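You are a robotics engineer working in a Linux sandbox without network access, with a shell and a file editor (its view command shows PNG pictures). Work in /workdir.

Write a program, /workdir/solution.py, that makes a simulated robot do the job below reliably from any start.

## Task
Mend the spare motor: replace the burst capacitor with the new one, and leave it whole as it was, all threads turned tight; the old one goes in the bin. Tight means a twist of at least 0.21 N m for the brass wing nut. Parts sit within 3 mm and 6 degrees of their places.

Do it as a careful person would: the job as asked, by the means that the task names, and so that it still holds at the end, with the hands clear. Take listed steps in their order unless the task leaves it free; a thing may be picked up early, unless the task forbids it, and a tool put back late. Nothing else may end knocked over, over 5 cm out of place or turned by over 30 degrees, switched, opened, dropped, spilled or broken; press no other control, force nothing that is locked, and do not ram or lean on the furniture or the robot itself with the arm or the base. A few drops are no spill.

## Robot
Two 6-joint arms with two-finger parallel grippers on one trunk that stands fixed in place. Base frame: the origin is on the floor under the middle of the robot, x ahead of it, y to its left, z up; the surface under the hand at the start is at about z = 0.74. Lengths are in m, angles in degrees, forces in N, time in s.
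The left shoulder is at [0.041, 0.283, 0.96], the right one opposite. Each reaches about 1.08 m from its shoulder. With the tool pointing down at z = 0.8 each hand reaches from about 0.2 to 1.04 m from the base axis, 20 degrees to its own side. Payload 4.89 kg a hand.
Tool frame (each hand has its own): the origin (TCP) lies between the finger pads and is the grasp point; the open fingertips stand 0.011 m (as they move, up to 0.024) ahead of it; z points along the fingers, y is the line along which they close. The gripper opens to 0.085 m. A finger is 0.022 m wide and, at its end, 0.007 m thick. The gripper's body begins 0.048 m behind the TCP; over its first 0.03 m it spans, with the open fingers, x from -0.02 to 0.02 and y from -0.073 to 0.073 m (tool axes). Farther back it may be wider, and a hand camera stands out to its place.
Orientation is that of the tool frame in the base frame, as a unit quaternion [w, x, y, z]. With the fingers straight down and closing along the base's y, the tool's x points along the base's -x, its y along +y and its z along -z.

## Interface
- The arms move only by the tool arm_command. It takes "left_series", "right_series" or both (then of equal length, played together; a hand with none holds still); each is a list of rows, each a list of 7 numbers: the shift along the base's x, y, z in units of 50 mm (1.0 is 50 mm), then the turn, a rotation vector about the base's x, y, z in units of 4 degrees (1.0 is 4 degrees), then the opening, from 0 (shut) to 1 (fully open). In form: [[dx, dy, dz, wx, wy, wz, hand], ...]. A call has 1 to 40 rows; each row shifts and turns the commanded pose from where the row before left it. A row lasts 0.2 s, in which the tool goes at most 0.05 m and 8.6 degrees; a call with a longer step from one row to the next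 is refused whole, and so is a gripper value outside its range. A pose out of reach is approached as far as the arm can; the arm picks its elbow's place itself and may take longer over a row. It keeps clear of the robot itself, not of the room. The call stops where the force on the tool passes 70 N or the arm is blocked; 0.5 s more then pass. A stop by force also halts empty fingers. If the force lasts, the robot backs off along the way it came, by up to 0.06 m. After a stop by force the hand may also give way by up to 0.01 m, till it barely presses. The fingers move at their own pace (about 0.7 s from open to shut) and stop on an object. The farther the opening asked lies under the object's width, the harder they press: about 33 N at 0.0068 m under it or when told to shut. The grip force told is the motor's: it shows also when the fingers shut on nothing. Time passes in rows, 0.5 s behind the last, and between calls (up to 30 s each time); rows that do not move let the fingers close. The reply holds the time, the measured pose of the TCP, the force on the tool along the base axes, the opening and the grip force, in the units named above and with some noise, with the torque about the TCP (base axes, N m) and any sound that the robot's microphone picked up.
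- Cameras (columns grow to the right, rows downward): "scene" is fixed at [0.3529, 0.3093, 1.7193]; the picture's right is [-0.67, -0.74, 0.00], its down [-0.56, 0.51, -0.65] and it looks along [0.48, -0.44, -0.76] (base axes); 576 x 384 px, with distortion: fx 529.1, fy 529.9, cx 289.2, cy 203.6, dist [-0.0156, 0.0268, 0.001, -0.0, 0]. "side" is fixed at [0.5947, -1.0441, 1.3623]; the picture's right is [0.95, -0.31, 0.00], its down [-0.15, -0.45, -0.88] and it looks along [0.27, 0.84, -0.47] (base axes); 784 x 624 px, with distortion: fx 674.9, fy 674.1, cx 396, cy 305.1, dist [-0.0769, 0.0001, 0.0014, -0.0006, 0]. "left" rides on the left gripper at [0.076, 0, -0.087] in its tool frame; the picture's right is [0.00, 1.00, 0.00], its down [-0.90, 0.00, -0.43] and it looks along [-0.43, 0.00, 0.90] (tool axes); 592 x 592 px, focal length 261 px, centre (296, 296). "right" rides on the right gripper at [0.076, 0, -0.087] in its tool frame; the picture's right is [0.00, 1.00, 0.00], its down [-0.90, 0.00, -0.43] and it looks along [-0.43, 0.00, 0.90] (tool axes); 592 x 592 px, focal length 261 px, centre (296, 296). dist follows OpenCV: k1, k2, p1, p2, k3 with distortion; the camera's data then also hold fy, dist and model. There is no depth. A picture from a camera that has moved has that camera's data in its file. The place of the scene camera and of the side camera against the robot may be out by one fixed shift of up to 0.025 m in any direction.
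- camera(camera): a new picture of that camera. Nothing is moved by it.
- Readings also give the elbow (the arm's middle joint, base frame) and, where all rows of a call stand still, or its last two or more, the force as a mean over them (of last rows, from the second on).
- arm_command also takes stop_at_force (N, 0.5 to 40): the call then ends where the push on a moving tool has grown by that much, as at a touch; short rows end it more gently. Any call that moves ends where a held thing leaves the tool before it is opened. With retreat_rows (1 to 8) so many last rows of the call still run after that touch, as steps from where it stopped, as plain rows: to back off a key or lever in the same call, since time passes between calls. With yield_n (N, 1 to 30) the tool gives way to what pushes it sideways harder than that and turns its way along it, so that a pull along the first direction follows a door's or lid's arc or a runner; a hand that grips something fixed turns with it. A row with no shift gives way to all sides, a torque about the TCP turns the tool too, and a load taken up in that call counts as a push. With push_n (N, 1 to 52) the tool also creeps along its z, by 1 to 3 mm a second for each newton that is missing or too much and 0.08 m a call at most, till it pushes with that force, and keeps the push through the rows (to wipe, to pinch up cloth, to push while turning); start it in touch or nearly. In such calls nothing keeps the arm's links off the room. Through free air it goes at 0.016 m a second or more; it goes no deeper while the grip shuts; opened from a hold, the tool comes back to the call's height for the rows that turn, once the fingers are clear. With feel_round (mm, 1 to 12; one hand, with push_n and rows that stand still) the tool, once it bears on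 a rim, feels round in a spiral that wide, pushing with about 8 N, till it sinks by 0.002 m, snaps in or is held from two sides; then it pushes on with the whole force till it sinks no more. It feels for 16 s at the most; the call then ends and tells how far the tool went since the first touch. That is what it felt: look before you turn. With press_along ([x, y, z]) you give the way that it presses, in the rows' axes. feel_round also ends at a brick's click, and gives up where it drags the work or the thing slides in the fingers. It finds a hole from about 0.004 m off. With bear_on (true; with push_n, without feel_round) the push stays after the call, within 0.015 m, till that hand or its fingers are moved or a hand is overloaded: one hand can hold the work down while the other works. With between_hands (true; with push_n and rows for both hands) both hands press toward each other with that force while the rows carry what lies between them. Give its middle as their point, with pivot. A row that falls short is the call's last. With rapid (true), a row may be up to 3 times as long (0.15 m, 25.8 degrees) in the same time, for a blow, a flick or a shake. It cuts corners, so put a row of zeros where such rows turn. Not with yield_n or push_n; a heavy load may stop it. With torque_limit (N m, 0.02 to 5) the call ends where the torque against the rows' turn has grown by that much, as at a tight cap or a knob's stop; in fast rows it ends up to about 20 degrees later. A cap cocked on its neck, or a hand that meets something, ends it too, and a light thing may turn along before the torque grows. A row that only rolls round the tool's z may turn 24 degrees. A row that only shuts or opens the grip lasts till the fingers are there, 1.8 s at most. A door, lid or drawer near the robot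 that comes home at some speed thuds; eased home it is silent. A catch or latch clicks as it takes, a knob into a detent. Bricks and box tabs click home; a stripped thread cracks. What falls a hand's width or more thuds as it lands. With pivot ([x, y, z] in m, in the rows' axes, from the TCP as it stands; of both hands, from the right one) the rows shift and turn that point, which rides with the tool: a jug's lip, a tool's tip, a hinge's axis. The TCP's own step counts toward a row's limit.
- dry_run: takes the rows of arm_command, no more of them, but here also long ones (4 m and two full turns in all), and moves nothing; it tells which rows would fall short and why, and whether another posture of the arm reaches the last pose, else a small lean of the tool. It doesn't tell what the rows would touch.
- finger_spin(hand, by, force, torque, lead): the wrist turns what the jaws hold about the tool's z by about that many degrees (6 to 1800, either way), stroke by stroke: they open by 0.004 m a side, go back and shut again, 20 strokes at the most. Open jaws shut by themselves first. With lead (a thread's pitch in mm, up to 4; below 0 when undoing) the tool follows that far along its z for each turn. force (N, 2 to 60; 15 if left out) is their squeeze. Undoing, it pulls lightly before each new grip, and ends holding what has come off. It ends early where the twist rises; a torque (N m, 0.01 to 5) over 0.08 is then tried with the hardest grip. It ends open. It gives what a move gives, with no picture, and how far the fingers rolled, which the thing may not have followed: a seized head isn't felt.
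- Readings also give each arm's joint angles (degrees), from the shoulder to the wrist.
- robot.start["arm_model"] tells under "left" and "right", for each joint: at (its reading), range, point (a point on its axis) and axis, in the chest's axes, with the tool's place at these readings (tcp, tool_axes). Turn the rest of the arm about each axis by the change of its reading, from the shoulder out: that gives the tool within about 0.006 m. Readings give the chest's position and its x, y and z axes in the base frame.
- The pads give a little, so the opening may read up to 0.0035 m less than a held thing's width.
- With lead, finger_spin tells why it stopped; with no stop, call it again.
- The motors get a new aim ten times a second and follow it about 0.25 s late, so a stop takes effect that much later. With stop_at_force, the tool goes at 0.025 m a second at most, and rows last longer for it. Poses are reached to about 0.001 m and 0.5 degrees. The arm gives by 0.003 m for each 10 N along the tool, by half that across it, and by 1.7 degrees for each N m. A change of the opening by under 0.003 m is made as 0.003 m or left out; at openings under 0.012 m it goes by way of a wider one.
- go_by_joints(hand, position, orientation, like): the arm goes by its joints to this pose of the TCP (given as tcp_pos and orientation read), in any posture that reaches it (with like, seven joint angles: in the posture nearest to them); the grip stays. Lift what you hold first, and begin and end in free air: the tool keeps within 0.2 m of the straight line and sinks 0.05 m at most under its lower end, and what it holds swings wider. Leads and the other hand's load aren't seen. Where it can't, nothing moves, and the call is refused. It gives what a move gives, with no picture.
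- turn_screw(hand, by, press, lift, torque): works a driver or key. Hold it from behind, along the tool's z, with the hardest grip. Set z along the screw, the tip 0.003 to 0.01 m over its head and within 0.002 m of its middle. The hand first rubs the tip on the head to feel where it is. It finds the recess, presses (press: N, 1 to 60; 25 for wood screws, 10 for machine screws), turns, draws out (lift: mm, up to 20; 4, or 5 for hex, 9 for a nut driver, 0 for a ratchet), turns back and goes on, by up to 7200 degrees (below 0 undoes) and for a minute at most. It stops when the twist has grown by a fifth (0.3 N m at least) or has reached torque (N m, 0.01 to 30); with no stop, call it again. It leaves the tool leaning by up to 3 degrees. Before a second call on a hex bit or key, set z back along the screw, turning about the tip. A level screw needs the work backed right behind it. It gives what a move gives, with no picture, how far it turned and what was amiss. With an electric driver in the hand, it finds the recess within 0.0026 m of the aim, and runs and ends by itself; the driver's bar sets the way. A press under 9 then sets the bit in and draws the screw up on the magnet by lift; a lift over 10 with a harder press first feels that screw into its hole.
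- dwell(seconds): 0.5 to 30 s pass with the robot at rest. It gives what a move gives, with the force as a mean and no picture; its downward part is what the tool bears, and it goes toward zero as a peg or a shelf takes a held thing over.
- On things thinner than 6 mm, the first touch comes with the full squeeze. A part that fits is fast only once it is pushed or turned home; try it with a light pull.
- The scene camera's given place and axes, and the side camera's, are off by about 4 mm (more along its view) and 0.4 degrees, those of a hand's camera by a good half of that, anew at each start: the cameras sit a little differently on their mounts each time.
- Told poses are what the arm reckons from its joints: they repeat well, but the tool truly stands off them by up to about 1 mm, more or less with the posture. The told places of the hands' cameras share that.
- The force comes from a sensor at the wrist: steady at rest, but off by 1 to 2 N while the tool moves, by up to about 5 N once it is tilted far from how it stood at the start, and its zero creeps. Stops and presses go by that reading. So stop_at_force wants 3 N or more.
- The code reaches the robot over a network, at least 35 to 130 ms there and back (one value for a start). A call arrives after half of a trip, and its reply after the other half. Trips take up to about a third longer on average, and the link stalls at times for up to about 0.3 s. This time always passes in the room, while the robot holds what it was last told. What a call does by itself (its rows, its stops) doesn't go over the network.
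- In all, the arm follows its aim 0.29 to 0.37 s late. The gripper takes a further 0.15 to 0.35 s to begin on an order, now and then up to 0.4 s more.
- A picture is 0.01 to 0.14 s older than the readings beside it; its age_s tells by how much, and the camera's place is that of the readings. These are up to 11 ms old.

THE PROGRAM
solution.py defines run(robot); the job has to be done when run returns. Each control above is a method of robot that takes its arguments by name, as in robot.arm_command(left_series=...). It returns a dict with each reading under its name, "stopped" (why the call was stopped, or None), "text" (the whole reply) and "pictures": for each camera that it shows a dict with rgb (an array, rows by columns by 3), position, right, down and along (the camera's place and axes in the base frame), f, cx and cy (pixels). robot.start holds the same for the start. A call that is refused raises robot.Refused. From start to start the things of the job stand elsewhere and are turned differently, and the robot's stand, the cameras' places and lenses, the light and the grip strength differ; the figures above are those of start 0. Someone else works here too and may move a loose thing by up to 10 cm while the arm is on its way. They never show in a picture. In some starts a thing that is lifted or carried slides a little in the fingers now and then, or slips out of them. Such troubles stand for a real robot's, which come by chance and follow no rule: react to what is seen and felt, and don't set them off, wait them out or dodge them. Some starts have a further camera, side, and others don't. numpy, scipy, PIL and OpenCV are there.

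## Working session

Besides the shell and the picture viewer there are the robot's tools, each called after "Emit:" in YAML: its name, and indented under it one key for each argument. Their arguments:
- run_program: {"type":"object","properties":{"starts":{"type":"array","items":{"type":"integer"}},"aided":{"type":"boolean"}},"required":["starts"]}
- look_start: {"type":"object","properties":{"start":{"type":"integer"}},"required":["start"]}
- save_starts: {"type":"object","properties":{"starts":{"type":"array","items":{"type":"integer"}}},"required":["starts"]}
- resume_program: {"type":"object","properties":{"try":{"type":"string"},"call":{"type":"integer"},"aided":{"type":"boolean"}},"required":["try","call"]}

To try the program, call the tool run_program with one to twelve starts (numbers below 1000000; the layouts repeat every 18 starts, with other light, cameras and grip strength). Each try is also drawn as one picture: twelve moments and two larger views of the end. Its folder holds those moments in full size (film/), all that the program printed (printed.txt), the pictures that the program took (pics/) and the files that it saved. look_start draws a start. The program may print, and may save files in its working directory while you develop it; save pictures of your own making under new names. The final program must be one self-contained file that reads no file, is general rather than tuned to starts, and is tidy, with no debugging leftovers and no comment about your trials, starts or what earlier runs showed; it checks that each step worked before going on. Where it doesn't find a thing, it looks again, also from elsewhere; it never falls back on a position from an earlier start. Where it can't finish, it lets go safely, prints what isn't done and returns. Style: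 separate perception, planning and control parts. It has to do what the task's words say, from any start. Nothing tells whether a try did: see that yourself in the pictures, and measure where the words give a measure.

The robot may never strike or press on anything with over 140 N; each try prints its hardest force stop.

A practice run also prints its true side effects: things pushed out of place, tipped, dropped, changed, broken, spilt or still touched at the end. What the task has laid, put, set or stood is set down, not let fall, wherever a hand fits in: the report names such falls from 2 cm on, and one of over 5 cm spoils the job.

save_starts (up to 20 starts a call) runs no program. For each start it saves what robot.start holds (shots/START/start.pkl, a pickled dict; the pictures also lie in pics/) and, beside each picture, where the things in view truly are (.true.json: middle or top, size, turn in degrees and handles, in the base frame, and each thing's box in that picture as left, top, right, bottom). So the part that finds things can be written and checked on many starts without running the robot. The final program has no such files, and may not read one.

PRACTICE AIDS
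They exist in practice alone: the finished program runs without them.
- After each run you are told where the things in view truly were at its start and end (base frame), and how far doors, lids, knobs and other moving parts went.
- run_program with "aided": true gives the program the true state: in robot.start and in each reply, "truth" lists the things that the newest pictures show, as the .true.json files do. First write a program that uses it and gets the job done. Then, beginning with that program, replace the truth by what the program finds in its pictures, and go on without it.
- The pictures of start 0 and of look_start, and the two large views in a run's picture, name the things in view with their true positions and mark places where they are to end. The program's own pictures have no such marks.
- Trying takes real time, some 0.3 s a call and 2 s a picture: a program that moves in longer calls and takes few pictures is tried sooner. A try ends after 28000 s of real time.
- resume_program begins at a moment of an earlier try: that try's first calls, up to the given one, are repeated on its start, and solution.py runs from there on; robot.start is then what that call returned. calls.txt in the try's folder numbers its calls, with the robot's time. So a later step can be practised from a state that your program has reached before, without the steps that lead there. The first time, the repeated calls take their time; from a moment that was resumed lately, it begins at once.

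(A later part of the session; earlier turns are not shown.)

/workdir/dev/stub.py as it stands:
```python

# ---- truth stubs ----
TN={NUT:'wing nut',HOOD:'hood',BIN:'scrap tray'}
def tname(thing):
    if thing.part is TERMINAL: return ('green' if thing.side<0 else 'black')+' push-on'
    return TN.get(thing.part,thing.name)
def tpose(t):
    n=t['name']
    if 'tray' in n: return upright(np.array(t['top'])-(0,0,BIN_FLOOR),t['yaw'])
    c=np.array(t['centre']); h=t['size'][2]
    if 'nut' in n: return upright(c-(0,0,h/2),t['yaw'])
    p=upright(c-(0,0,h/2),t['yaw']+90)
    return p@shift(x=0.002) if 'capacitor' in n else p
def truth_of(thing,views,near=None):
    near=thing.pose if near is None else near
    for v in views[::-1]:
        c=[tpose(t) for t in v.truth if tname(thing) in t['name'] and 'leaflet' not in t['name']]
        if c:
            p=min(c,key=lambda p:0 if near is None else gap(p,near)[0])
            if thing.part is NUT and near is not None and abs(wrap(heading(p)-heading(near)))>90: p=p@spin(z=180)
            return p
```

Emit:
run_program:
  starts: [2,17,8,1,3,6,7,9,10,12,13,14]
  aided: true

```text
start 2: the program ran to its end; ended at 596 s after 289 calls; force stops 0; side effects: none; picture: runs/017_start2/film.png
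truly, at the start (base frame, m): new capacitor middle [0.748, -0.175, 0.789], turned -61.0 degrees; green terminal hood middle [0.755, 0.0, 0.881], turned -90.0 degrees; brass wing nut middle [0.755, 0.056, 0.9], turned -90.0 degrees; brass wing nut middle [0.755, -0.056, 0.9], turned -90.0 degrees; burst capacitor middle [0.753, 0.0, 0.813], turned -90.0 degrees; scrap tray top [0.809, 0.324, 0.744], turned -87.0 degrees; green motor lead middle [0.81, -0.055, 0.829]
truly, at the end (base frame, m): new capacitor middle [0.752, 0.0, 0.813], turned -90.0 degrees; green terminal hood middle [0.655, 0.27, 0.773], turned -90.0 degrees; black push-on terminal middle [0.766, 0.131, 0.774], turned -105.0 degrees; green push-on terminal middle [0.766, -0.131, 0.774], turned -76.0 degrees; brass wing nut middle [0.645, 0.135, 0.749], turned 1.0 degrees; brass wing nut middle [0.645, -0.135, 0.749], turned -180.0 degrees; burst capacitor middle [0.807, 0.324, 0.793], turned -90.0 degrees; scrap tray top [0.809, 0.324, 0.744], turned -87.0 degrees
  found right terminal [0.766, -0.131, 0.774] -76.0 tilt 27 expected [ 0.77 -0.13  0.76]
  trouble: it lies 567.4
  found right terminal [0.766, -0.131, 0.774] -76.0 tilt 27 expected [ 0.77 -0.13  0.76]
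  trouble: it lies 575.4
  found right terminal [0.766, -0.131, 0.774] -76.0 tilt 27 expected [ 0.77 -0.13  0.76]
  trouble: it lies 583.3
  found right terminal [0.766, -0.131, 0.774] -76.0 tilt 27 expected [ 0.77 -0.13  0.76]
  trouble: it lies 591.1
Stopped: it lies. Not done: push on the right terminal.

start 17: the program ran to its end; ended at 599 s after 273 calls; force stops 0; side effects: none; picture: runs/017_start17/film.png
truly, at the start (base frame, m): new capacitor middle [0.855, -0.218, 0.789], turned -103.0 degrees; green terminal hood middle [0.855, 0.05, 0.881], turned -90.0 degrees; brass wing nut middle [0.855, 0.106, 0.9], turned -90.0 degrees; brass wing nut middle [0.855, -0.006, 0.9], turned -90.0 degrees; burst capacitor middle [0.853, 0.05, 0.813], turned -90.0 degrees; scrap tray top [0.868, 0.364, 0.744], turned -96.0 degrees
truly, at the end (base frame, m): new capacitor middle [0.853, 0.049, 0.813], turned -90.0 degrees; green terminal hood middle [0.746, 0.05, 0.773], turned -90.0 degrees; black push-on terminal middle [0.865, 0.181, 0.774], turned -105.0 degrees; green push-on terminal middle [0.865, -0.082, 0.774], turned -75.0 degrees; brass wing nut middle [0.746, 0.185, 0.749], turned 1.0 degrees; brass wing nut middle [0.746, -0.085, 0.749], turned 176.0 degrees; burst capacitor middle [0.866, 0.364, 0.793], turned -90.0 degrees; scrap tray top [0.868, 0.364, 0.744], turned -96.0 degrees
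  found right terminal [0.865, -0.082, 0.774] -75.0 tilt 28 expected [ 0.87 -0.08  0.76]
  trouble: it lies 569.1
  found right terminal [0.865, -0.082, 0.774] -75.0 tilt 28 expected [ 0.87 -0.08  0.76]
  trouble: it lies 577.3
  found right terminal [0.865, -0.082, 0.774] -75.0 tilt 28 expected [ 0.87 -0.08  0.76]
  trouble: it lies 585.4
  found right terminal [0.865, -0.082, 0.774] -75.0 tilt 28 expected [ 0.87 -0.08  0.76]
  trouble: it lies 593.6
Stopped: it lies. Not done: push on the right terminal.

start 8: the program ran to its end; ended at 561 s after 273 calls; force stops 0; side effects: none; picture: runs/017_start8/film.png
truly, at the start (base frame, m): new capacitor middle [0.662, -0.042, 0.789], turned -46.0 degrees; green terminal hood middle [0.755, -0.1, 0.881], turned -90.0 degrees; brass wing nut middle [0.755, -0.044, 0.9], turned -90.0 degrees; brass wing nut middle [0.755, -0.156, 0.9], turned -90.0 degrees; burst capacitor middle [0.753, -0.1, 0.813], turned -90.0 degrees; scrap tray top [0.841, 0.245, 0.744], turned -112.0 degrees
truly, at the end (base frame, m): new capacitor middle [0.752, -0.1, 0.813], turned -90.0 degrees; green terminal hood middle [0.755, -0.384, 0.773], turned -90.0 degrees; black push-on terminal middle [0.763, 0.03, 0.774], turned -105.0 degrees; green push-on terminal middle [0.763, -0.232, 0.774], turned -75.0 degrees; brass wing nut middle [0.655, 0.094, 0.749], turned -178.0 degrees; brass wing nut middle [0.646, -0.235, 0.749], turned -179.0 degrees; burst capacitor middle [0.838, 0.245, 0.793], turned -90.0 degrees; scrap tray top [0.841, 0.245, 0.744], turned -112.0 degrees
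  found right terminal [0.763, -0.232, 0.774] -75.0 tilt 28 expected [ 0.77  -0.231  0.761]
  trouble: it lies 532.1
  found right terminal [0.763, -0.232, 0.774] -75.0 tilt 28 expected [ 0.77  -0.231  0.761]
  trouble: it lies 540.1
  found right terminal [0.763, -0.232, 0.774] -75.0 tilt 28 expected [ 0.77  -0.231  0.761]
  trouble: it lies 548.1
  found right terminal [0.763, -0.232, 0.774] -75.0 tilt 28 expected [ 0.77  -0.231  0.761]
  trouble: it lies 556.1
Stopped: it lies. Not done: push on the right terminal.

start 1: the program ran to its end; ended at 645 s after 302 calls; force stops 0; side effects: none; picture: runs/017_start1/film.png
truly, at the start (base frame, m): new capacitor middle [0.736, -0.424, 0.789], turned 159.0 degrees; green terminal hood middle [0.855, -0.1, 0.881], turned -90.0 degrees; brass wing nut middle [0.855, -0.044, 0.9], turned -90.0 degrees; brass wing nut middle [0.855, -0.156, 0.9], turned -90.0 degrees; burst capacitor middle [0.853, -0.1, 0.813], turned -90.0 degrees; scrap tray top [0.835, 0.188, 0.744], turned -117.0 degrees
truly, at the end (base frame, m): new capacitor middle [0.853, -0.1, 0.813], turned -90.0 degrees; green terminal hood middle [0.855, -0.384, 0.773], turned -90.0 degrees; black push-on terminal middle [0.838, 0.031, 0.774], turned -110.0 degrees; green push-on terminal middle [0.866, -0.231, 0.774], turned -76.0 degrees; brass wing nut middle [0.745, 0.035, 0.749], turned 178.0 degrees; brass wing nut middle [0.744, -0.235, 0.749], turned -21.0 degrees; burst capacitor middle [0.832, 0.188, 0.793], turned -90.0 degrees; scrap tray top [0.835, 0.188, 0.744], turned -117.0 degrees
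  held right wing nut [ 0.2 -0.  -0.4] 20 [0, 0]
  trouble: the burst capacitor slid in the fingers 468.0
  trouble: the burst capacitor slipped out of the fingers 470.5
  found burst capacitor [0.779, -0.094, 0.789] -85.0 tilt 0 expected [ 0.735 -0.085  0.767]
  found right terminal [0.866, -0.231, 0.774] -76.0 tilt 27 expected [ 0.87  -0.229  0.76 ]
  trouble: it lies 616.5
  found right terminal [0.866, -0.231, 0.774] -76.0 tilt 27 expected [ 0.87  -0.229  0.76 ]
  trouble: it lies 624.4
  found right terminal [0.866, -0.231, 0.774] -76.0 tilt 27 expected [ 0.87  -0.229  0.76 ]
  trouble: it lies 632.4
  found right terminal [0.866, -0.231, 0.774] -76.0 tilt 27 expected [ 0.87  -0.229  0.76 ]
  trouble: it lies 640.3
Stopped: it lies. Not done: push on the right terminal.

start 3: the program ran to its end; ended at 568 s after 284 calls; force stops 0; side effects: none; picture: runs/017_start3/film.png
truly, at the start (base frame, m): new capacitor middle [0.647, -0.218, 0.789], turned 30.0 degrees; green terminal hood middle [0.755, -0.15, 0.881], turned -90.0 degrees; brass wing nut middle [0.755, -0.094, 0.9], turned -90.0 degrees; brass wing nut middle [0.755, -0.206, 0.9], turned -90.0 degrees; burst capacitor middle [0.753, -0.15, 0.813], turned -90.0 degrees; scrap tray top [0.689, 0.131, 0.744], turned -62.0 degrees; bin middle [0.689, 0.131, 0.765], turned -62.0 degrees; green motor lead middle [0.81, -0.205, 0.829]; black motor lead middle [0.81, -0.095, 0.829]
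truly, at the end (base frame, m): new capacitor middle [0.753, -0.15, 0.813], turned -90.0 degrees; green terminal hood middle [0.756, -0.436, 0.773], turned -90.0 degrees; black push-on terminal middle [0.765, -0.018, 0.774], turned -105.0 degrees; green push-on terminal middle [0.755, -0.162, 0.866], turned -90.0 degrees; brass wing nut middle [0.635, -0.09, 0.749], turned 180.0 degrees; brass wing nut middle [0.655, -0.345, 0.749], turned -177.0 degrees; burst capacitor middle [0.687, 0.13, 0.793], turned -90.0 degrees; scrap tray top [0.689, 0.131, 0.744], turned -62.0 degrees; green motor lead middle [0.812, -0.2, 0.824]
  found right terminal [0.765, -0.282, 0.774] -75.0 tilt 24 expected [ 0.77  -0.281  0.76 ]
  found right terminal [0.765, -0.282, 0.774] -75.0 tilt 24 expected [ 0.765 -0.282  0.761]
  found left terminal [0.765, -0.018, 0.774] -105.0 tilt 28 expected [ 0.77 -0.02  0.76]
  trouble: it lies 540.2
  found left terminal [0.765, -0.018, 0.774] -105.0 tilt 28 expected [ 0.77 -0.02  0.76]
  trouble: it lies 548.0
  found left terminal [0.765, -0.018, 0.774] -105.0 tilt 28 expected [ 0.77 -0.02  0.76]
  trouble: it lies 555.7
  found left terminal [0.765, -0.018, 0.774] -105.0 tilt 28 expected [ 0.77 -0.02  0.76]
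  trouble: it lies 563.5
Stopped: it lies. Not done: push on the left terminal.

start 6: the program ran to its end; ended at 581 s after 271 calls; force stops 0; side effects: none; picture: runs/017_start6/film.png
truly, at the start (base frame, m): new capacitor middle [0.616, -0.158, 0.789], turned 143.0 degrees; green terminal hood middle [0.755, -0.05, 0.881], turned -90.0 degrees; brass wing nut middle [0.755, 0.006, 0.9], turned -90.0 degrees; brass wing nut middle [0.755, -0.106, 0.9], turned -90.0 degrees; burst capacitor middle [0.753, -0.05, 0.813], turned -90.0 degrees; scrap tray top [0.744, 0.282, 0.744], turned -57.0 degrees
truly, at the end (base frame, m): new capacitor middle [0.753, -0.05, 0.813], turned -90.0 degrees; green terminal hood middle [0.656, -0.32, 0.773], turned -90.0 degrees; black push-on terminal middle [0.764, 0.082, 0.774], turned -105.0 degrees; green push-on terminal middle [0.764, -0.182, 0.774], turned -75.0 degrees; brass wing nut middle [0.645, 0.085, 0.749], turned -1.0 degrees; brass wing nut middle [0.756, -0.289, 0.749], turned 179.0 degrees; burst capacitor middle [0.742, 0.282, 0.793], turned -91.0 degrees; scrap tray top [0.744, 0.282, 0.744], turned -57.0 degrees; bin middle [0.744, 0.282, 0.765], turned -57.0 degrees
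  found right terminal [0.764, -0.182, 0.774] -75.0 tilt 26 expected [ 0.77 -0.18  0.76]
  trouble: it lies 553.1
  found right terminal [0.764, -0.182, 0.774] -75.0 tilt 26 expected [ 0.77 -0.18  0.76]
  trouble: it lies 561.0
  found right terminal [0.764, -0.182, 0.774] -75.0 tilt 26 expected [ 0.77 -0.18  0.76]
  trouble: it lies 568.9
  found right terminal [0.764, -0.182, 0.774] -75.0 tilt 26 expected [ 0.77 -0.18  0.76]
  trouble: it lies 576.8
Stopped: it lies. Not done: push on the right terminal.

start 7: the program ran to its end; ended at 540 s after 266 calls; force stops 0; side effects: none; picture: runs/017_start7/film.png
truly, at the start (base frame, m): new capacitor middle [0.725, -0.314, 0.789], turned -18.0 degrees; green terminal hood middle [0.805, -0.1, 0.881], turned -90.0 degrees; brass wing nut middle [0.805, -0.044, 0.9], turned -90.0 degrees; brass wing nut middle [0.805, -0.156, 0.9], turned -90.0 degrees; burst capacitor middle [0.803, -0.1, 0.813], turned -90.0 degrees; scrap tray top [0.815, 0.179, 0.744], turned -100.0 degrees; bin middle [0.815, 0.179, 0.765], turned -100.0 degrees; black motor lead middle [0.86, -0.046, 0.829]
truly, at the end (base frame, m): new capacitor middle [0.803, -0.101, 0.813], turned -90.0 degrees; green terminal hood middle [0.835, -0.385, 0.773], turned -90.0 degrees; black push-on terminal middle [0.816, 0.03, 0.774], turned -104.0 degrees; green push-on terminal middle [0.815, -0.232, 0.774], turned -76.0 degrees; brass wing nut middle [0.685, -0.055, 0.749], turned -180.0 degrees; brass wing nut middle [0.685, 0.02, 0.749], turned 178.0 degrees; burst capacitor middle [0.813, 0.179, 0.793], turned -90.0 degrees; scrap tray top [0.815, 0.179, 0.744], turned -100.0 degrees
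  found right terminal [0.815, -0.232, 0.774] -76.0 tilt 27 expected [ 0.82 -0.23  0.76]
  trouble: it lies 511.9
  found right terminal [0.815, -0.232, 0.774] -76.0 tilt 27 expected [ 0.82 -0.23  0.76]
  trouble: it lies 519.7
  found right terminal [0.815, -0.232, 0.774] -76.0 tilt 27 expected [ 0.82 -0.23  0.76]
  trouble: it lies 527.4
  found right terminal [0.815, -0.232, 0.774] -76.0 tilt 27 expected [ 0.82 -0.23  0.76]
  trouble: it lies 535.2
Stopped: it lies. Not done: push on the right terminal.

start 9: the program ran to its end; ended at 556 s after 271 calls; force stops 0; side effects: none; picture: runs/017_start9/film.png
truly, at the start (base frame, m): new capacitor middle [0.728, -0.283, 0.789], turned 179.0 degrees; green terminal hood middle [0.755, -0.05, 0.881], turned -90.0 degrees; brass wing nut middle [0.755, 0.006, 0.9], turned -90.0 degrees; brass wing nut middle [0.755, -0.106, 0.9], turned -90.0 degrees; burst capacitor middle [0.753, -0.05, 0.813], turned -90.0 degrees; scrap tray top [0.864, 0.227, 0.744], turned -113.0 degrees; black motor lead middle [0.81, 0.004, 0.829]; green motor lead middle [0.81, -0.105, 0.829]
truly, at the end (base frame, m): new capacitor middle [0.753, -0.05, 0.813], turned -91.0 degrees; green terminal hood middle [0.655, 0.221, 0.773], turned -90.0 degrees; black push-on terminal middle [0.767, 0.081, 0.774], turned -104.0 degrees; green push-on terminal middle [0.764, -0.182, 0.774], turned -75.0 degrees; brass wing nut middle [0.646, 0.084, 0.749], turned 0.0 degrees; brass wing nut middle [0.645, -0.185, 0.749], turned 180.0 degrees; burst capacitor middle [0.862, 0.227, 0.793], turned -90.0 degrees; scrap tray top [0.864, 0.227, 0.744], turned -113.0 degrees
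  found right terminal [0.764, -0.182, 0.774] -75.0 tilt 29 expected [ 0.77  -0.18   0.761]
  trouble: it lies 527.9
  found right terminal [0.764, -0.182, 0.774] -75.0 tilt 29 expected [ 0.77  -0.18   0.761]
  trouble: it lies 535.7
  found right terminal [0.764, -0.182, 0.774] -75.0 tilt 29 expected [ 0.77  -0.18   0.761]
  trouble: it lies 543.4
  found right terminal [0.764, -0.182, 0.774] -75.0 tilt 29 expected [ 0.77  -0.18   0.761]
  trouble: it lies 551.2
Stopped: it lies. Not done: push on the right terminal.

start 10: the program ran to its end; ended at 582 s after 275 calls; force stops 0; side effects: none; picture: runs/017_start10/film.png
truly, at the start (base frame, m): new capacitor middle [0.726, -0.028, 0.789], turned -70.0 degrees; green terminal hood middle [0.805, 0.0, 0.881], turned -90.0 degrees; brass wing nut middle [0.805, 0.056, 0.9], turned -90.0 degrees; brass wing nut middle [0.805, -0.056, 0.9], turned -90.0 degrees; burst capacitor middle [0.803, 0.0, 0.813], turned -90.0 degrees; scrap tray top [0.905, 0.336, 0.744], turned -71.0 degrees; green motor lead middle [0.86, -0.055, 0.829]
truly, at the end (base frame, m): new capacitor middle [0.803, 0.0, 0.813], turned -89.0 degrees; green terminal hood middle [0.705, 0.27, 0.773], turned -90.0 degrees; black push-on terminal middle [0.816, 0.131, 0.774], turned -104.0 degrees; green push-on terminal middle [0.813, -0.131, 0.774], turned -75.0 degrees; brass wing nut middle [0.695, 0.135, 0.749], turned -1.0 degrees; brass wing nut middle [0.686, -0.15, 0.749], turned 179.0 degrees; burst capacitor middle [0.904, 0.336, 0.793], turned -90.0 degrees; scrap tray top [0.905, 0.336, 0.744], turned -71.0 degrees
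  found right terminal [0.813, -0.131, 0.774] -75.0 tilt 28 expected [ 0.82  -0.13   0.762]
  trouble: it lies 553.3
  found right terminal [0.813, -0.131, 0.774] -75.0 tilt 28 expected [ 0.82  -0.13   0.762]
  trouble: it lies 561.1
  found right terminal [0.813, -0.131, 0.774] -75.0 tilt 28 expected [ 0.82  -0.13   0.762]
  trouble: it lies 569.0
  found right terminal [0.813, -0.131, 0.774] -75.0 tilt 28 expected [ 0.82  -0.13   0.762]
  trouble: it lies 576.9
Stopped: it lies. Not done: push on the right terminal.

start 12: the program ran to its end; ended at 543 s after 271 calls; force stops 0; side effects: none; picture: runs/017_start12/film.png
truly, at the start (base frame, m): new capacitor middle [0.884, -0.492, 0.789], turned -114.0 degrees; green terminal hood middle [0.855, -0.15, 0.881], turned -90.0 degrees; brass wing nut middle [0.855, -0.094, 0.9], turned -90.0 degrees; brass wing nut middle [0.855, -0.206, 0.9], turned -90.0 degrees; burst capacitor middle [0.853, -0.15, 0.813], turned -90.0 degrees; scrap tray top [0.799, 0.121, 0.744], turned -103.0 degrees; bin middle [0.799, 0.121, 0.765], turned -103.0 degrees
truly, at the end (base frame, m): new capacitor middle [0.853, -0.15, 0.813], turned -90.0 degrees; green terminal hood middle [0.755, -0.42, 0.773], turned -89.0 degrees; black push-on terminal middle [0.866, -0.019, 0.774], turned -104.0 degrees; green push-on terminal middle [0.866, -0.28, 0.774], turned -76.0 degrees; brass wing nut middle [0.734, -0.045, 0.749], turned 177.0 degrees; brass wing nut middle [0.734, -0.271, 0.749], turned 175.0 degrees; burst capacitor middle [0.796, 0.121, 0.793], turned -90.0 degrees; scrap tray top [0.799, 0.121, 0.744], turned -103.0 degrees
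  found right terminal [0.866, -0.28, 0.774] -76.0 tilt 26 expected [ 0.87 -0.28  0.76]
  trouble: it lies 515.1
  found right terminal [0.866, -0.28, 0.774] -76.0 tilt 26 expected [ 0.87 -0.28  0.76]
  trouble: it lies 522.9
  found right terminal [0.866, -0.28, 0.774] -76.0 tilt 26 expected [ 0.87 -0.28  0.76]
  trouble: it lies 530.7
  found right terminal [0.866, -0.28, 0.774] -76.0 tilt 26 expected [ 0.87 -0.28  0.76]
  trouble: it lies 538.5
Stopped: it lies. Not done: push on the right terminal.

start 13: the program ran to its end; ended at 569 s after 269 calls; force stops 0; side effects: none; picture: runs/017_start13/film.png
truly, at the start (base frame, m): new capacitor middle [0.691, -0.275, 0.789], turned -169.0 degrees; green terminal hood middle [0.755, -0.05, 0.881], turned -90.0 degrees; brass wing nut middle [0.755, 0.006, 0.9], turned -90.0 degrees; brass wing nut middle [0.755, -0.106, 0.9], turned -90.0 degrees; burst capacitor middle [0.753, -0.05, 0.813], turned -90.0 degrees; scrap tray top [0.797, 0.296, 0.744], turned -99.0 degrees; bin middle [0.797, 0.296, 0.765], turned -99.0 degrees; black motor lead middle [0.81, 0.004, 0.829]
truly, at the end (base frame, m): new capacitor middle [0.753, -0.05, 0.813], turned -90.0 degrees; green terminal hood middle [0.785, -0.379, 0.773], turned -90.0 degrees; black push-on terminal middle [0.767, 0.081, 0.774], turned -104.0 degrees; green push-on terminal middle [0.765, -0.182, 0.774], turned -76.0 degrees; brass wing nut middle [0.645, 0.085, 0.749], turned 2.0 degrees; brass wing nut middle [0.635, -0.155, 0.749], turned 179.0 degrees; burst capacitor middle [0.796, 0.296, 0.793], turned -90.0 degrees; scrap tray top [0.797, 0.296, 0.744], turned -99.0 degrees
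  found right terminal [0.765, -0.182, 0.774] -76.0 tilt 28 expected [ 0.769 -0.181  0.76 ]
  trouble: it lies 540.3
  found right terminal [0.765, -0.182, 0.774] -76.0 tilt 28 expected [ 0.769 -0.181  0.76 ]
  trouble: it lies 548.2
  found right terminal [0.765, -0.182, 0.774] -76.0 tilt 28 expected [ 0.769 -0.181  0.76 ]
  trouble: it lies 556.1
  found right terminal [0.765, -0.182, 0.774] -76.0 tilt 28 expected [ 0.769 -0.181  0.76 ]
  trouble: it lies 564.0
Stopped: it lies. Not done: push on the right terminal.

start 14: the program ran to its end; ended at 552 s after 264 calls; force stops 0; side effects: none; picture: runs/017_start14/film.png
truly, at the start (base frame, m): new capacitor middle [0.816, -0.417, 0.789], turned 102.0 degrees; green terminal hood middle [0.805, -0.1, 0.881], turned -90.0 degrees; brass wing nut middle [0.805, -0.044, 0.9], turned -90.0 degrees; brass wing nut middle [0.805, -0.156, 0.9], turned -90.0 degrees; burst capacitor middle [0.803, -0.1, 0.813], turned -90.0 degrees; scrap tray top [0.913, 0.185, 0.744], turned -116.0 degrees; black motor lead middle [0.86, -0.046, 0.829]
truly, at the end (base frame, m): new capacitor middle [0.803, -0.1, 0.813], turned -90.0 degrees; green terminal hood middle [0.706, -0.371, 0.773], turned -90.0 degrees; black push-on terminal middle [0.815, 0.031, 0.774], turned -105.0 degrees; green push-on terminal middle [0.815, -0.232, 0.774], turned -76.0 degrees; brass wing nut middle [0.695, 0.035, 0.749], turned -180.0 degrees; brass wing nut middle [0.695, -0.235, 0.749], turned 179.0 degrees; burst capacitor middle [0.911, 0.185, 0.793], turned -91.0 degrees; scrap tray top [0.913, 0.185, 0.744], turned -116.0 degrees
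  found right terminal [0.815, -0.232, 0.774] -76.0 tilt 27 expected [ 0.82  -0.23   0.761]
  trouble: it lies 523.5
  found right terminal [0.815, -0.232, 0.774] -76.0 tilt 27 expected [ 0.82  -0.23   0.761]
  trouble: it lies 531.4
  found right terminal [0.815, -0.232, 0.774] -76.0 tilt 27 expected [ 0.82  -0.23   0.761]
  trouble: it lies 539.4
  found right terminal [0.815, -0.232, 0.774] -76.0 tilt 27 expected [ 0.82  -0.23   0.761]
  trouble: it lies 547.3
Stopped: it lies. Not done: push on the right terminal.
```

```bash
cd /workdir && ls && wc -l src/* dev/* && cat build.sh && cat src/a_base.py src/b_fit.py
```

```text
__pycache__
build.sh
dev
e1.py
e10.py
e11.py
e12.py
e2.py
e3.py
e4.py
e5.py
e6.py
e7.py
e8.py
e9.py
geo.py
lib.py
mont.py
pics
runs
shots
show.py
solution.py
src
start0
v
  182 src/a_base.py
  254 src/b_fit.py
  248 src/e_plan.py
  108 src/f_hand.py
  410 src/g_job.py
   26 dev/common.py
   19 dev/fit0.py
   34 dev/fit1.py
   45 dev/hooks.py
   40 dev/plan_test.py
   21 dev/stub.py
   24 dev/stub2.py
 1411 total
#!/bin/bash
# build.sh [stub|dev|final]
cd /workdir
case $1 in
stub) cat src/[a-y]_*.py dev/stub.py dev/stub2.py dev/hooks.py > solution.py;;
dev) cat src/[a-y]_*.py dev/stub.py dev/hooks.py $2 > solution.py;;
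*) cat src/[a-y]_*.py > solution.py;;
esac
python -m py_compile solution.py && wc -l solution.py
"""Replace the motor's start capacitor.

The job: take off two wing nuts, the hood and two push-on terminals, stand the burst
capacitor in the bin, seat the new one, and put everything back in reverse order.

Perception fits edge models of the parts to the hand cameras' pictures, planning picks
hands, grasps and free places, and control makes the guarded moves.
Lengths are in metres, angles in degrees; a pose is a 4 x 4 matrix in the base frame.
"""
import functools
import itertools
from collections import namedtuple

import cv2
import numpy as np
from scipy.spatial.transform import Rotation

MM = 0.001


class Trouble(Exception):
    """A step did not work out."""


# ======================================================================================
# Poses
# ======================================================================================

def pose(xyz=(0, 0, 0), rot=None):
    result = np.eye(4)
    result[:3, 3] = xyz
    if rot is not None:
        result[:3, :3] = rot
    return result


def shift(x=0.0, y=0.0, z=0.0):
    return pose((x, y, z))


def spin(x=0.0, y=0.0, z=0.0):
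    """The turn by this rotation vector."""
    return pose(rot=Rotation.from_rotvec([x, y, z], degrees=True).as_matrix())


def inverse(p):
    return pose(-p[:3, :3].T @ p[:3, 3], p[:3, :3].T)


def apply(p, points):
    return np.asarray(points, float) @ p[:3, :3].T + p[:3, 3]


def place(p):
    return p[:3, 3].copy()


def heading(p):
    """Where the pose's x axis points, seen from above."""
    return np.degrees(np.arctan2(p[1, 0] - p[0, 1], p[0, 0] + p[1, 1]))


def tilt(p):
    return np.degrees(np.arccos(np.clip(p[2, 2], -1, 1)))


def upright(xyz, yaw=0.0):
    return pose(xyz) @ spin(z=yaw)


def raised(p, height):
    return shift(z=height) @ p


def wrap(angle, period=360.0):
    return (angle + period / 2) % period - period / 2


def gap(a, b):
    """Distance and angle between two poses."""
    turn = Rotation.from_matrix(a[:3, :3].T @ b[:3, :3]).magnitude()
    return np.linalg.norm(a[:3, 3] - b[:3, 3]), np.degrees(turn)


FINGERS_DOWN = spin(y=180)


# ======================================================================================
# The parts
# ======================================================================================
# Each part's frame lies in the middle of its foot. The unit's frame lies on the table
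# under the capacitor, with x toward the motor; a fitted part's x points the same way.

BOARD_TOP, CAPACITOR_SEAT, CUP_RIM = 0.020, 0.024, 0.049
TERMINAL_SEAT, TAB_TOP, TAB_Y = 0.113, 0.122, 0.012
HOOD_SEAT, NUT_SEAT, STUD_TOP, STUD_Y = 0.108, 0.151, 0.163, 0.056
BIN_FLOOR, BIN_HEIGHT = 0.004, 0.05
THREAD_PITCH = 1 * MM


class Block:
    """A box, or the upright cylinder inside it."""

    def __init__(self, low, high, is_round=False):
        self.low, self.high, self.is_round = np.minimum(low, high), np.maximum(low, high), is_round

    @classmethod
    def column(cls, radius, bottom, top, y=0.0):
        return cls((-radius, y - radius, bottom), (radius, y + radius, top), True)

    def distance(self, points):
        off, half = points - (self.low + self.high) / 2, (self.high - self.low) / 2
        out = np.abs(off) - half
        if self.is_round:
            out = np.c_[np.hypot(off[:, 0], off[:, 1]) - half[0], out[:, 2]]
        return np.linalg.norm(np.maximum(out, 0), axis=1) + np.minimum(out.max(1), 0)


class Part:
    """A kind of part: its shape, and how the jaws take it.

    The point at grip_height on its axis comes grip_depth ahead of the TCP. yaws and leans
    map the possible turns of the hand to how unwelcome they are.
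    """

    def __init__(self, blocks, width=0.0, opening=0.0, grip_height=0.0, grip_depth=0.0,
                 yaws=None, leans=None, least_room=3 * MM):
        self.blocks, self.width, self.opening = blocks, width, opening
        self.grip_height, self.grip_depth = grip_height, grip_depth
        self.yaws, self.leans, self.least_room = yaws, leans, least_room

    def grasps(self):
        """(cost, pose of the tool in the part's frame), the plainest first."""
        options = sorted((a + b, yaw, lean) for yaw, a in self.yaws.items() for lean, b in self.leans.items())
        for cost, yaw, lean in options:
            yield cost, upright((0, 0, self.grip_height), yaw) @ spin(y=-lean) @ FINGERS_DOWN @ shift(z=-self.grip_depth)


NUT = Part([Block.column(0.0065, 0, 0.009), Block((-0.015, -0.0015, 0.003), (0.015, 0.0015, 0.018))],
           width=0.0125, opening=0.04, grip_height=0.007, grip_depth=0.020,
           yaws={0: 0, 180: 0}, leans={0: 0}, least_room=0.5 * MM)
HOOD = Part([Block((-0.032, -0.074, 0), (0.032, 0.074, 0.043)), Block.column(0.012, 0.043, 0.066)],
            width=0.024, opening=0.05, grip_height=0.058, grip_depth=0.014,
            yaws={0: 0, 20: 3, -20: 3, 45: 8, -45: 8, 90: 20, -90: 20, 180: 30}, leans={0: 0, 8: 4, 16: 10})
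TERMINAL = Part([Block((-0.005, -0.006, 0), (0.005, 0.006, 0.026))],
                width=0.010, opening=0.03, grip_height=0.019, grip_depth=0.017,
                yaws={90: 0, -90: 0}, leans={0: 0, 6: 4, -6: 4, 12: 10, -12: 10, 18: 20, -18: 20})
CAPACITOR = Part([Block.column(0.0225, 0, 0.089), Block((-0.001, -0.015, 0.089), (0.001, 0.015, 0.098))],
                 width=0.045, opening=0.062, grip_height=0.076, grip_depth=0.008,
                 yaws={yaw: abs(abs(yaw) - 90) / 10 for yaw in range(-180, 180, 15)},
                 leans={lean: abs(lean) / 2 for lean in range(-24, 25, 8)})
BIN = Part([Block((-0.075, side * 0.061, 0), (0.075, side * 0.065, BIN_HEIGHT)) for side in (-1, 1)]
           + [Block((side * 0.071, -0.065, 0), (side * 0.075, 0.065, BIN_HEIGHT)) for side in (-1, 1)])

MOTOR_BLOCKS = [
    Block((-1, -1, -0.05), (1, 1, 0)),                          # table
    Block((-0.05, -0.148, 0), (0.27, 0.148, BOARD_TOP)),
    Block((0.07, -0.045, 0), (0.11, 0.045, 0.135)),             # terminal box
    Block((0.105, -0.17, 0), (0.29, 0.14, 0.19)),               # motor
    Block.column(0.027, 0, CUP_RIM),
    *(Block.column(0.008, 0, NUT_SEAT - 0.003, y) for y in (-STUD_Y, STUD_Y)),
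    *(Block.column(0.003, 0, STUD_TOP, y) for y in (-STUD_Y, STUD_Y)),
]
TERMINAL_ROOM = Block((-0.04, -0.165, 0.06), (0.07, 0.165, 0.1))     # where the hand parks the terminals


def lead_block(side):
    """The room that a loose terminal's lead takes up."""
    return Block((0.045, side * 0.04, 0), (0.1, side * 0.13, 0.11))


class Thing:
    """One part on the bench. side is -1 on the unit's right and 1 on its left."""

    def __init__(self, name, part, home=None, side=0):
        self.name, self.part, self.side = name, part, side
        self.home = self.pose = home
        self.at_home = home is not None


Load = namedtuple("Load", "thing grip")    # grip: the thing's pose in the tool's frame

# ======================================================================================
# Perception: pictures and edge fitting
# ======================================================================================

CAMERA_MOUNT = pose((0.0756, 0, -0.087)) @ spin(y=-25.5) @ spin(z=90)


def finger_tip(opening):
    """How far the fingertips stand ahead of the TCP; they draw back as the jaws open."""
    return np.interp(opening, [0, 0.02, 0.04, 0.06, 0.085], [0.024, 0.0237, 0.022, 0.0185, 0.011])


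def corners(low, high):
    return np.array(list(itertools.product(*zip(low, high))), float)


class View:
    """A hand camera's picture, with the poses that the hand and the camera had."""

    def __init__(self, picture, tool, mount, opening):
        self.rgb = np.asarray(picture["rgb"])[:, :, :3]
        self.focal = picture["f"]
        self.centre = np.array([picture["cx"], picture["cy"]]) - 0.5
        self.size = np.array(self.rgb.shape[1::-1])
        self.tool, self.camera, self.opening = tool, tool @ mount, opening
        self.eye = place(self.camera)
        self.tone = np.log(self.rgb.astype(np.float32) + 25)
        self.clear = self._clear_of_gripper()
        self._tensors = {}

    def project(self, points):
        local = (np.asarray(points) - self.eye) @ self.camera[:3, :3]
        return local[..., :2] / np.maximum(local[..., 2:], 0.005) * self.focal + self.centre

    def rays(self, pixels):
        flat = (np.asarray(pixels, float) - self.centre) / self.focal
        return np.concatenate([flat, np.ones_like(flat[..., :1])], -1) @ self.camera[:3, :3].T

    def on_level(self, pixels, z):
        rays = self.rays(pixels)
        return self.eye + rays * (z - self.eye[2]) / np.minimum(rays[..., 2:], -1e-6)

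    def shows(self, pixels):
        """Which pixels lie in the picture and are not covered by the gripper."""
        spot = np.clip(np.rint(pixels), 0, self.size - 1).astype(int)
        return self.clear[spot[..., 1], spot[..., 0]]

    @staticmethod
    def sample(image, pixels):
        pixels = np.clip(pixels, -9, 9999).astype(np.float32)
        flat = pixels.reshape(-1, 2)
        padded = np.pad(flat, ((0, -len(flat) % 1024 or 1024), (0, 0))).reshape(-1, 1024, 2)
        values = cv2.remap(image, padded, None, cv2.INTER_LINEAR, borderMode=cv2.BORDER_REPLICATE)
        return values.reshape((-1,) + image.shape[2:])[:len(flat)].reshape(pixels.shape[:-1] + image.shape[2:])

    def contrast(self, pixels, normals, blur):
        """The squared colour gradient across the given direction, less that along it."""
        if blur not in self._tensors:
            smooth = cv2.GaussianBlur(self.tone, (0, 0), blur)
            du, dv = (cv2.Scharr(smooth, cv2.CV_32F, *d) / 32 for d in ((1, 0), (0, 1)))
            self._tensors[blur] = np.dstack([(du * du - dv * dv).mean(2), 2 * (du * dv).mean(2)])
        tensor = self.sample(self._tensors[blur], pixels)
        nu, nv = normals[..., 0], normals[..., 1]
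        return np.maximum(tensor[..., 0] * (nu * nu - nv * nv) + tensor[..., 1] * 2 * nu * nv, 0)

    def _clear_of_gripper(self):
        half, tip = self.opening / 2, finger_tip(self.opening)
        blocks = [corners((-0.038, -0.038, -0.085), (0.036, 0.038, -0.066))]
        for side in (-1, 1):
            pad = corners((-0.0115, side * (half - 0.0003), tip - 0.038), (0.0115, side * (half + 0.008), tip))
            back = corners((-0.008, side * (half + 0.007), tip - 0.038), (0.008, side * (half + 0.015), tip - 0.004))
            joint = corners((-0.02, side * half, tip - 0.05), (0.02, side * (half + 0.03), tip - 0.037))
            root = corners((-0.02, side * 0.004, -0.085), (0.02, side * 0.075, -0.06))
            blocks += [pad, back, np.vstack([joint, root])]
        mask = np.zeros(self.size[::-1], np.uint8)
        mask[2:-2, 2:-2] = 1
        for block in blocks:
            pixels = np.clip(self.project(apply(self.tool, block)), -2000, 2000)
            cv2.fillConvexPoly(mask, cv2.convexHull(np.rint(pixels).astype(np.int32)), 0)
        return mask > 0


# An edge model is a function from the eye's place, in the part's own frame, to the edges
# seen from there: rows of a point and a direction.

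def line(a, b, step=1.5 * MM):
    a, b = np.array(a, float), np.array(b, float)
    length = np.linalg.norm(b - a)
    count = max(int(length / step), 2)
    along = (np.arange(count)[:, None] + 0.5) / count
    return np.hstack([a + along * (b - a), np.tile((b - a) / length, (count, 1))])


def ring(centre, radius, step=1.5 * MM):
    angle = np.linspace(0, 2 * np.pi, max(int(2 * np.pi * radius / step), 16), endpoint=False)
    cos, sin, zero = np.cos(angle), np.sin(angle), np.zeros_like(angle)
    return np.hstack([centre + radius * np.c_[cos, sin, zero], np.c_[-sin, cos, zero]])


def box_edges(low, high, eye, step=1.5 * MM):
    bounds = np.array([low, high], float)
    facing = np.array([eye < bounds[0], eye > bounds[1]])
    edges = [np.zeros((0, 6))]
    for axis, i, j in itertools.product(range(3), (0, 1), (0, 1)):
        first, second = (axis + 1) % 3, (axis + 2) % 3
        if facing[i, first] or facing[j, second]:
            ends = bounds.copy()
            ends[:, first], ends[:, second] = bounds[i, first], bounds[j, second]
            edges.append(line(*ends, step))
    return np.vstack(edges)


def cylinder_edges(centre, radius, bottom, top, eye, step=1.5 * MM):
    """The rims and flanks of an upright cylinder."""
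    centre = np.array(centre, float)
    toward = eye[:2] - centre
    distance = np.linalg.norm(toward)
    edges = [np.zeros((0, 6))]
    for z, whole in ((top, eye[2] > top), (bottom, eye[2] < bottom)):
        rim = ring((*centre, z), radius, step)
        edges.append(rim if whole else rim[(rim[:, :2] - centre) @ toward > radius ** 2])
    if distance > radius * 1.05:
        for side in (-1, 1):
            angle = np.arctan2(toward[1], toward[0]) + side * np.arccos(radius / distance)
            flank = centre + radius * np.array([np.cos(angle), np.sin(angle)])
            edges.append(line((*flank, bottom), (*flank, top), step))
    return np.vstack(edges)


def behind_box(edges, low, high, eye):
    """Which edge points the box hides from the eye."""
    way = eye - edges[:, :3]
    way[np.abs(way) < 1e-9] = 1e-9
    cuts = (np.array([low, high])[:, None] - edges[:, :3]) / way
    enter, leave = cuts.min(0).max(1), cuts.max(0).min(1)
    return np.maximum(enter, 0) < np.minimum(leave, 1)


def behind_cylinder(edges, centre, radius, bottom, top, eye):
    """Which edge points the upright cylinder hides from the eye."""
    start, way = edges[:, :3] - (*centre, 0), eye - edges[:, :3]
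    cuts = np.clip(np.sort((np.array([bottom, top]) - start[:, 2:]) / (way[:, 2:] + 1e-9), 1), 0, 1)
    nearest = -(start[:, :2] * way[:, :2]).sum(1) / ((way[:, :2] ** 2).sum(1) + 1e-12)
    nearest = np.clip(nearest, cuts[:, 0], cuts[:, 1])
    inside = np.linalg.norm(start[:, :2] + nearest[:, None] * way[:, :2], axis=1) < radius
    return inside & (cuts[:, 1] > cuts[:, 0])


def edge_pixels(view, edges, where):
    """Pixels and unit normals of edge points, for one pose or a stack of poses."""
    turned = np.swapaxes(where[..., :3, :3], -1, -2)
    points = edges[:, :3] @ turned + where[..., None, :3, 3]
    pixels = view.project(points)
    along = view.project(points + 0.1 * MM * edges[:, 3:] @ turned) - pixels
    along /= np.linalg.norm(along, axis=-1, keepdims=True) + 1e-9
    return pixels, np.stack([-along[..., 1], along[..., 0]], -1)


def edge_strength(contrast, blur):
    """From 0 on a plain surface to 1 on a clear edge."""
    return contrast / (contrast + (0.045 / (blur + 0.4)) ** 2)


def nudged(where, change):
    """The pose moved by [x, y, z, turn x, turn y, turn z] in its own axes."""
    return where @ shift(*change[:3]) @ spin(*change[3:])


def fit_edges(model, views, guess, slack, reach=4.0, masked=True):
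    """Pull a pose onto the pictures' edges.

    slack is how far each of its six freedoms is expected to be off, reach how many pixels.
    Returns the pose and the share of the model's edges that were found.
    """
    slack = np.array(slack, float)
    free = np.flatnonzero(slack)
    change, found = np.zeros(6), 0.0
    offsets = np.arange(-2 * reach - 1, 2 * reach + 1.1, 0.5)
    for spread in [*np.geomspace(reach, 0.8, 7), 0.8, 0.8]:
        where = nudged(guess, change)
        probes = np.array([nudged(guess, change + 0.01 * slack * (np.arange(6) == k)) for k in free])
        normal, right = np.eye(len(free)), -change[free] / slack[free]
        hits = []
        for view in views:
            edges = model(apply(inverse(where), view.eye))
            if masked:
                edges = edges[view.shows(edge_pixels(view, edges, where)[0])]
            if len(edges) < 5:
                continue
            pixels, normals = edge_pixels(view, edges, where)
            miss, trust = nearest_edges(view, pixels, normals, offsets, spread)
            slopes = 100 * ((edge_pixels(view, edges, probes)[0] - pixels) * normals).sum(-1)
            normal += (slopes * trust) @ slopes.T
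            right += (slopes * trust) @ miss
            hits.append(trust)
        if not hits:
            return guess, 0.0
        change[free] += np.linalg.solve(normal, right) * slack[free]
        found = float(np.concatenate(hits).mean())
    return nudged(guess, change), found


def nearest_edges(view, pixels, normals, offsets, spread, blur=0.7):
    """For each model point: how far across it the picture's edge lies, and how surely."""
    contrast = view.contrast(pixels[:, None] + offsets[:, None] * normals[:, None], normals[:, None], blur)
    before, here, after = np.sqrt(contrast[:, :-2]), np.sqrt(contrast[:, 1:-1]), np.sqrt(contrast[:, 2:])
    peak = (here >= before) & (here > after)
    across = offsets[1:-1] + peak * 0.25 * (after - before) / np.maximum(2 * here - before - after, 1e-9)
    weight = peak * edge_strength(contrast[:, 1:-1], blur) * np.exp(-0.5 * (across / spread) ** 2)
    total = weight.sum(1)
    return (weight * across).sum(1) / (total + 1e-9), np.minimum(total, 1)


def rank_poses(model, views, candidates, blur, masked=True):
    """How well each of a stack of nearby poses lies on the pictures' edges."""
    middle = candidates[len(candidates) // 2]
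    total, count = np.zeros(len(candidates)), np.zeros(len(candidates))
    for view in views:
        edges = model(apply(inverse(middle), view.eye))
        edges = edges[::len(edges) // 150 + 1]
        for start in range(0, len(candidates), 2000):
            part = slice(start, start + 2000)
            pixels, normals = edge_pixels(view, edges, candidates[part])
            shown = view.shows(pixels) if masked else np.ones(pixels.shape[:2])
            total[part] += (edge_strength(view.contrast(pixels, normals, blur), blur / 3) * shown).sum(1)
            count[part] += shown.sum(1)
    return total / (count + 0.1 * count.max() + 1)


def around(where, spans, steps):
    """A stack of poses on a grid about a pose; spans and steps as for nudged."""
    axes = [np.arange(-round(span / step), round(span / step) + 1) * step if span else [0.0]
            for span, step in zip(spans, steps)]
    changes = np.array(list(itertools.product(*axes)))
    stack = np.tile(np.eye(4), (len(changes), 1, 1))
    stack[:, :3, :3] = Rotation.from_rotvec(changes[:, 3:], degrees=True).as_matrix()
    stack[:, :3, 3] = changes[:, :3]
    return where @ stack


def search_edges(model, views, guess, spans, steps, slack, blur=1.2, tries=4, masked=True):
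    """Try a grid of poses about the guess and refine the best few."""
    candidates = around(guess, spans, steps)
    scores = rank_poses(model, views, candidates, blur, masked)
    results = []
    for _ in range(tries):
        best = candidates[np.argmax(scores)]
        results.append(fit_edges(model, views, best, slack, 1.5 * blur, masked))
        near = np.linalg.norm(candidates[:, :3, 3] - best[:3, 3], axis=1) < 1.8 * max(steps[:3])
        alike = np.abs(candidates[:, :3, :3] - best[:3, :3]).max((1, 2)) < 1.8 * np.radians(max(steps[3:])) + 1e-9
        scores = np.where(near & alike, -1, scores)
    return max(results, key=lambda result: result[1])
```

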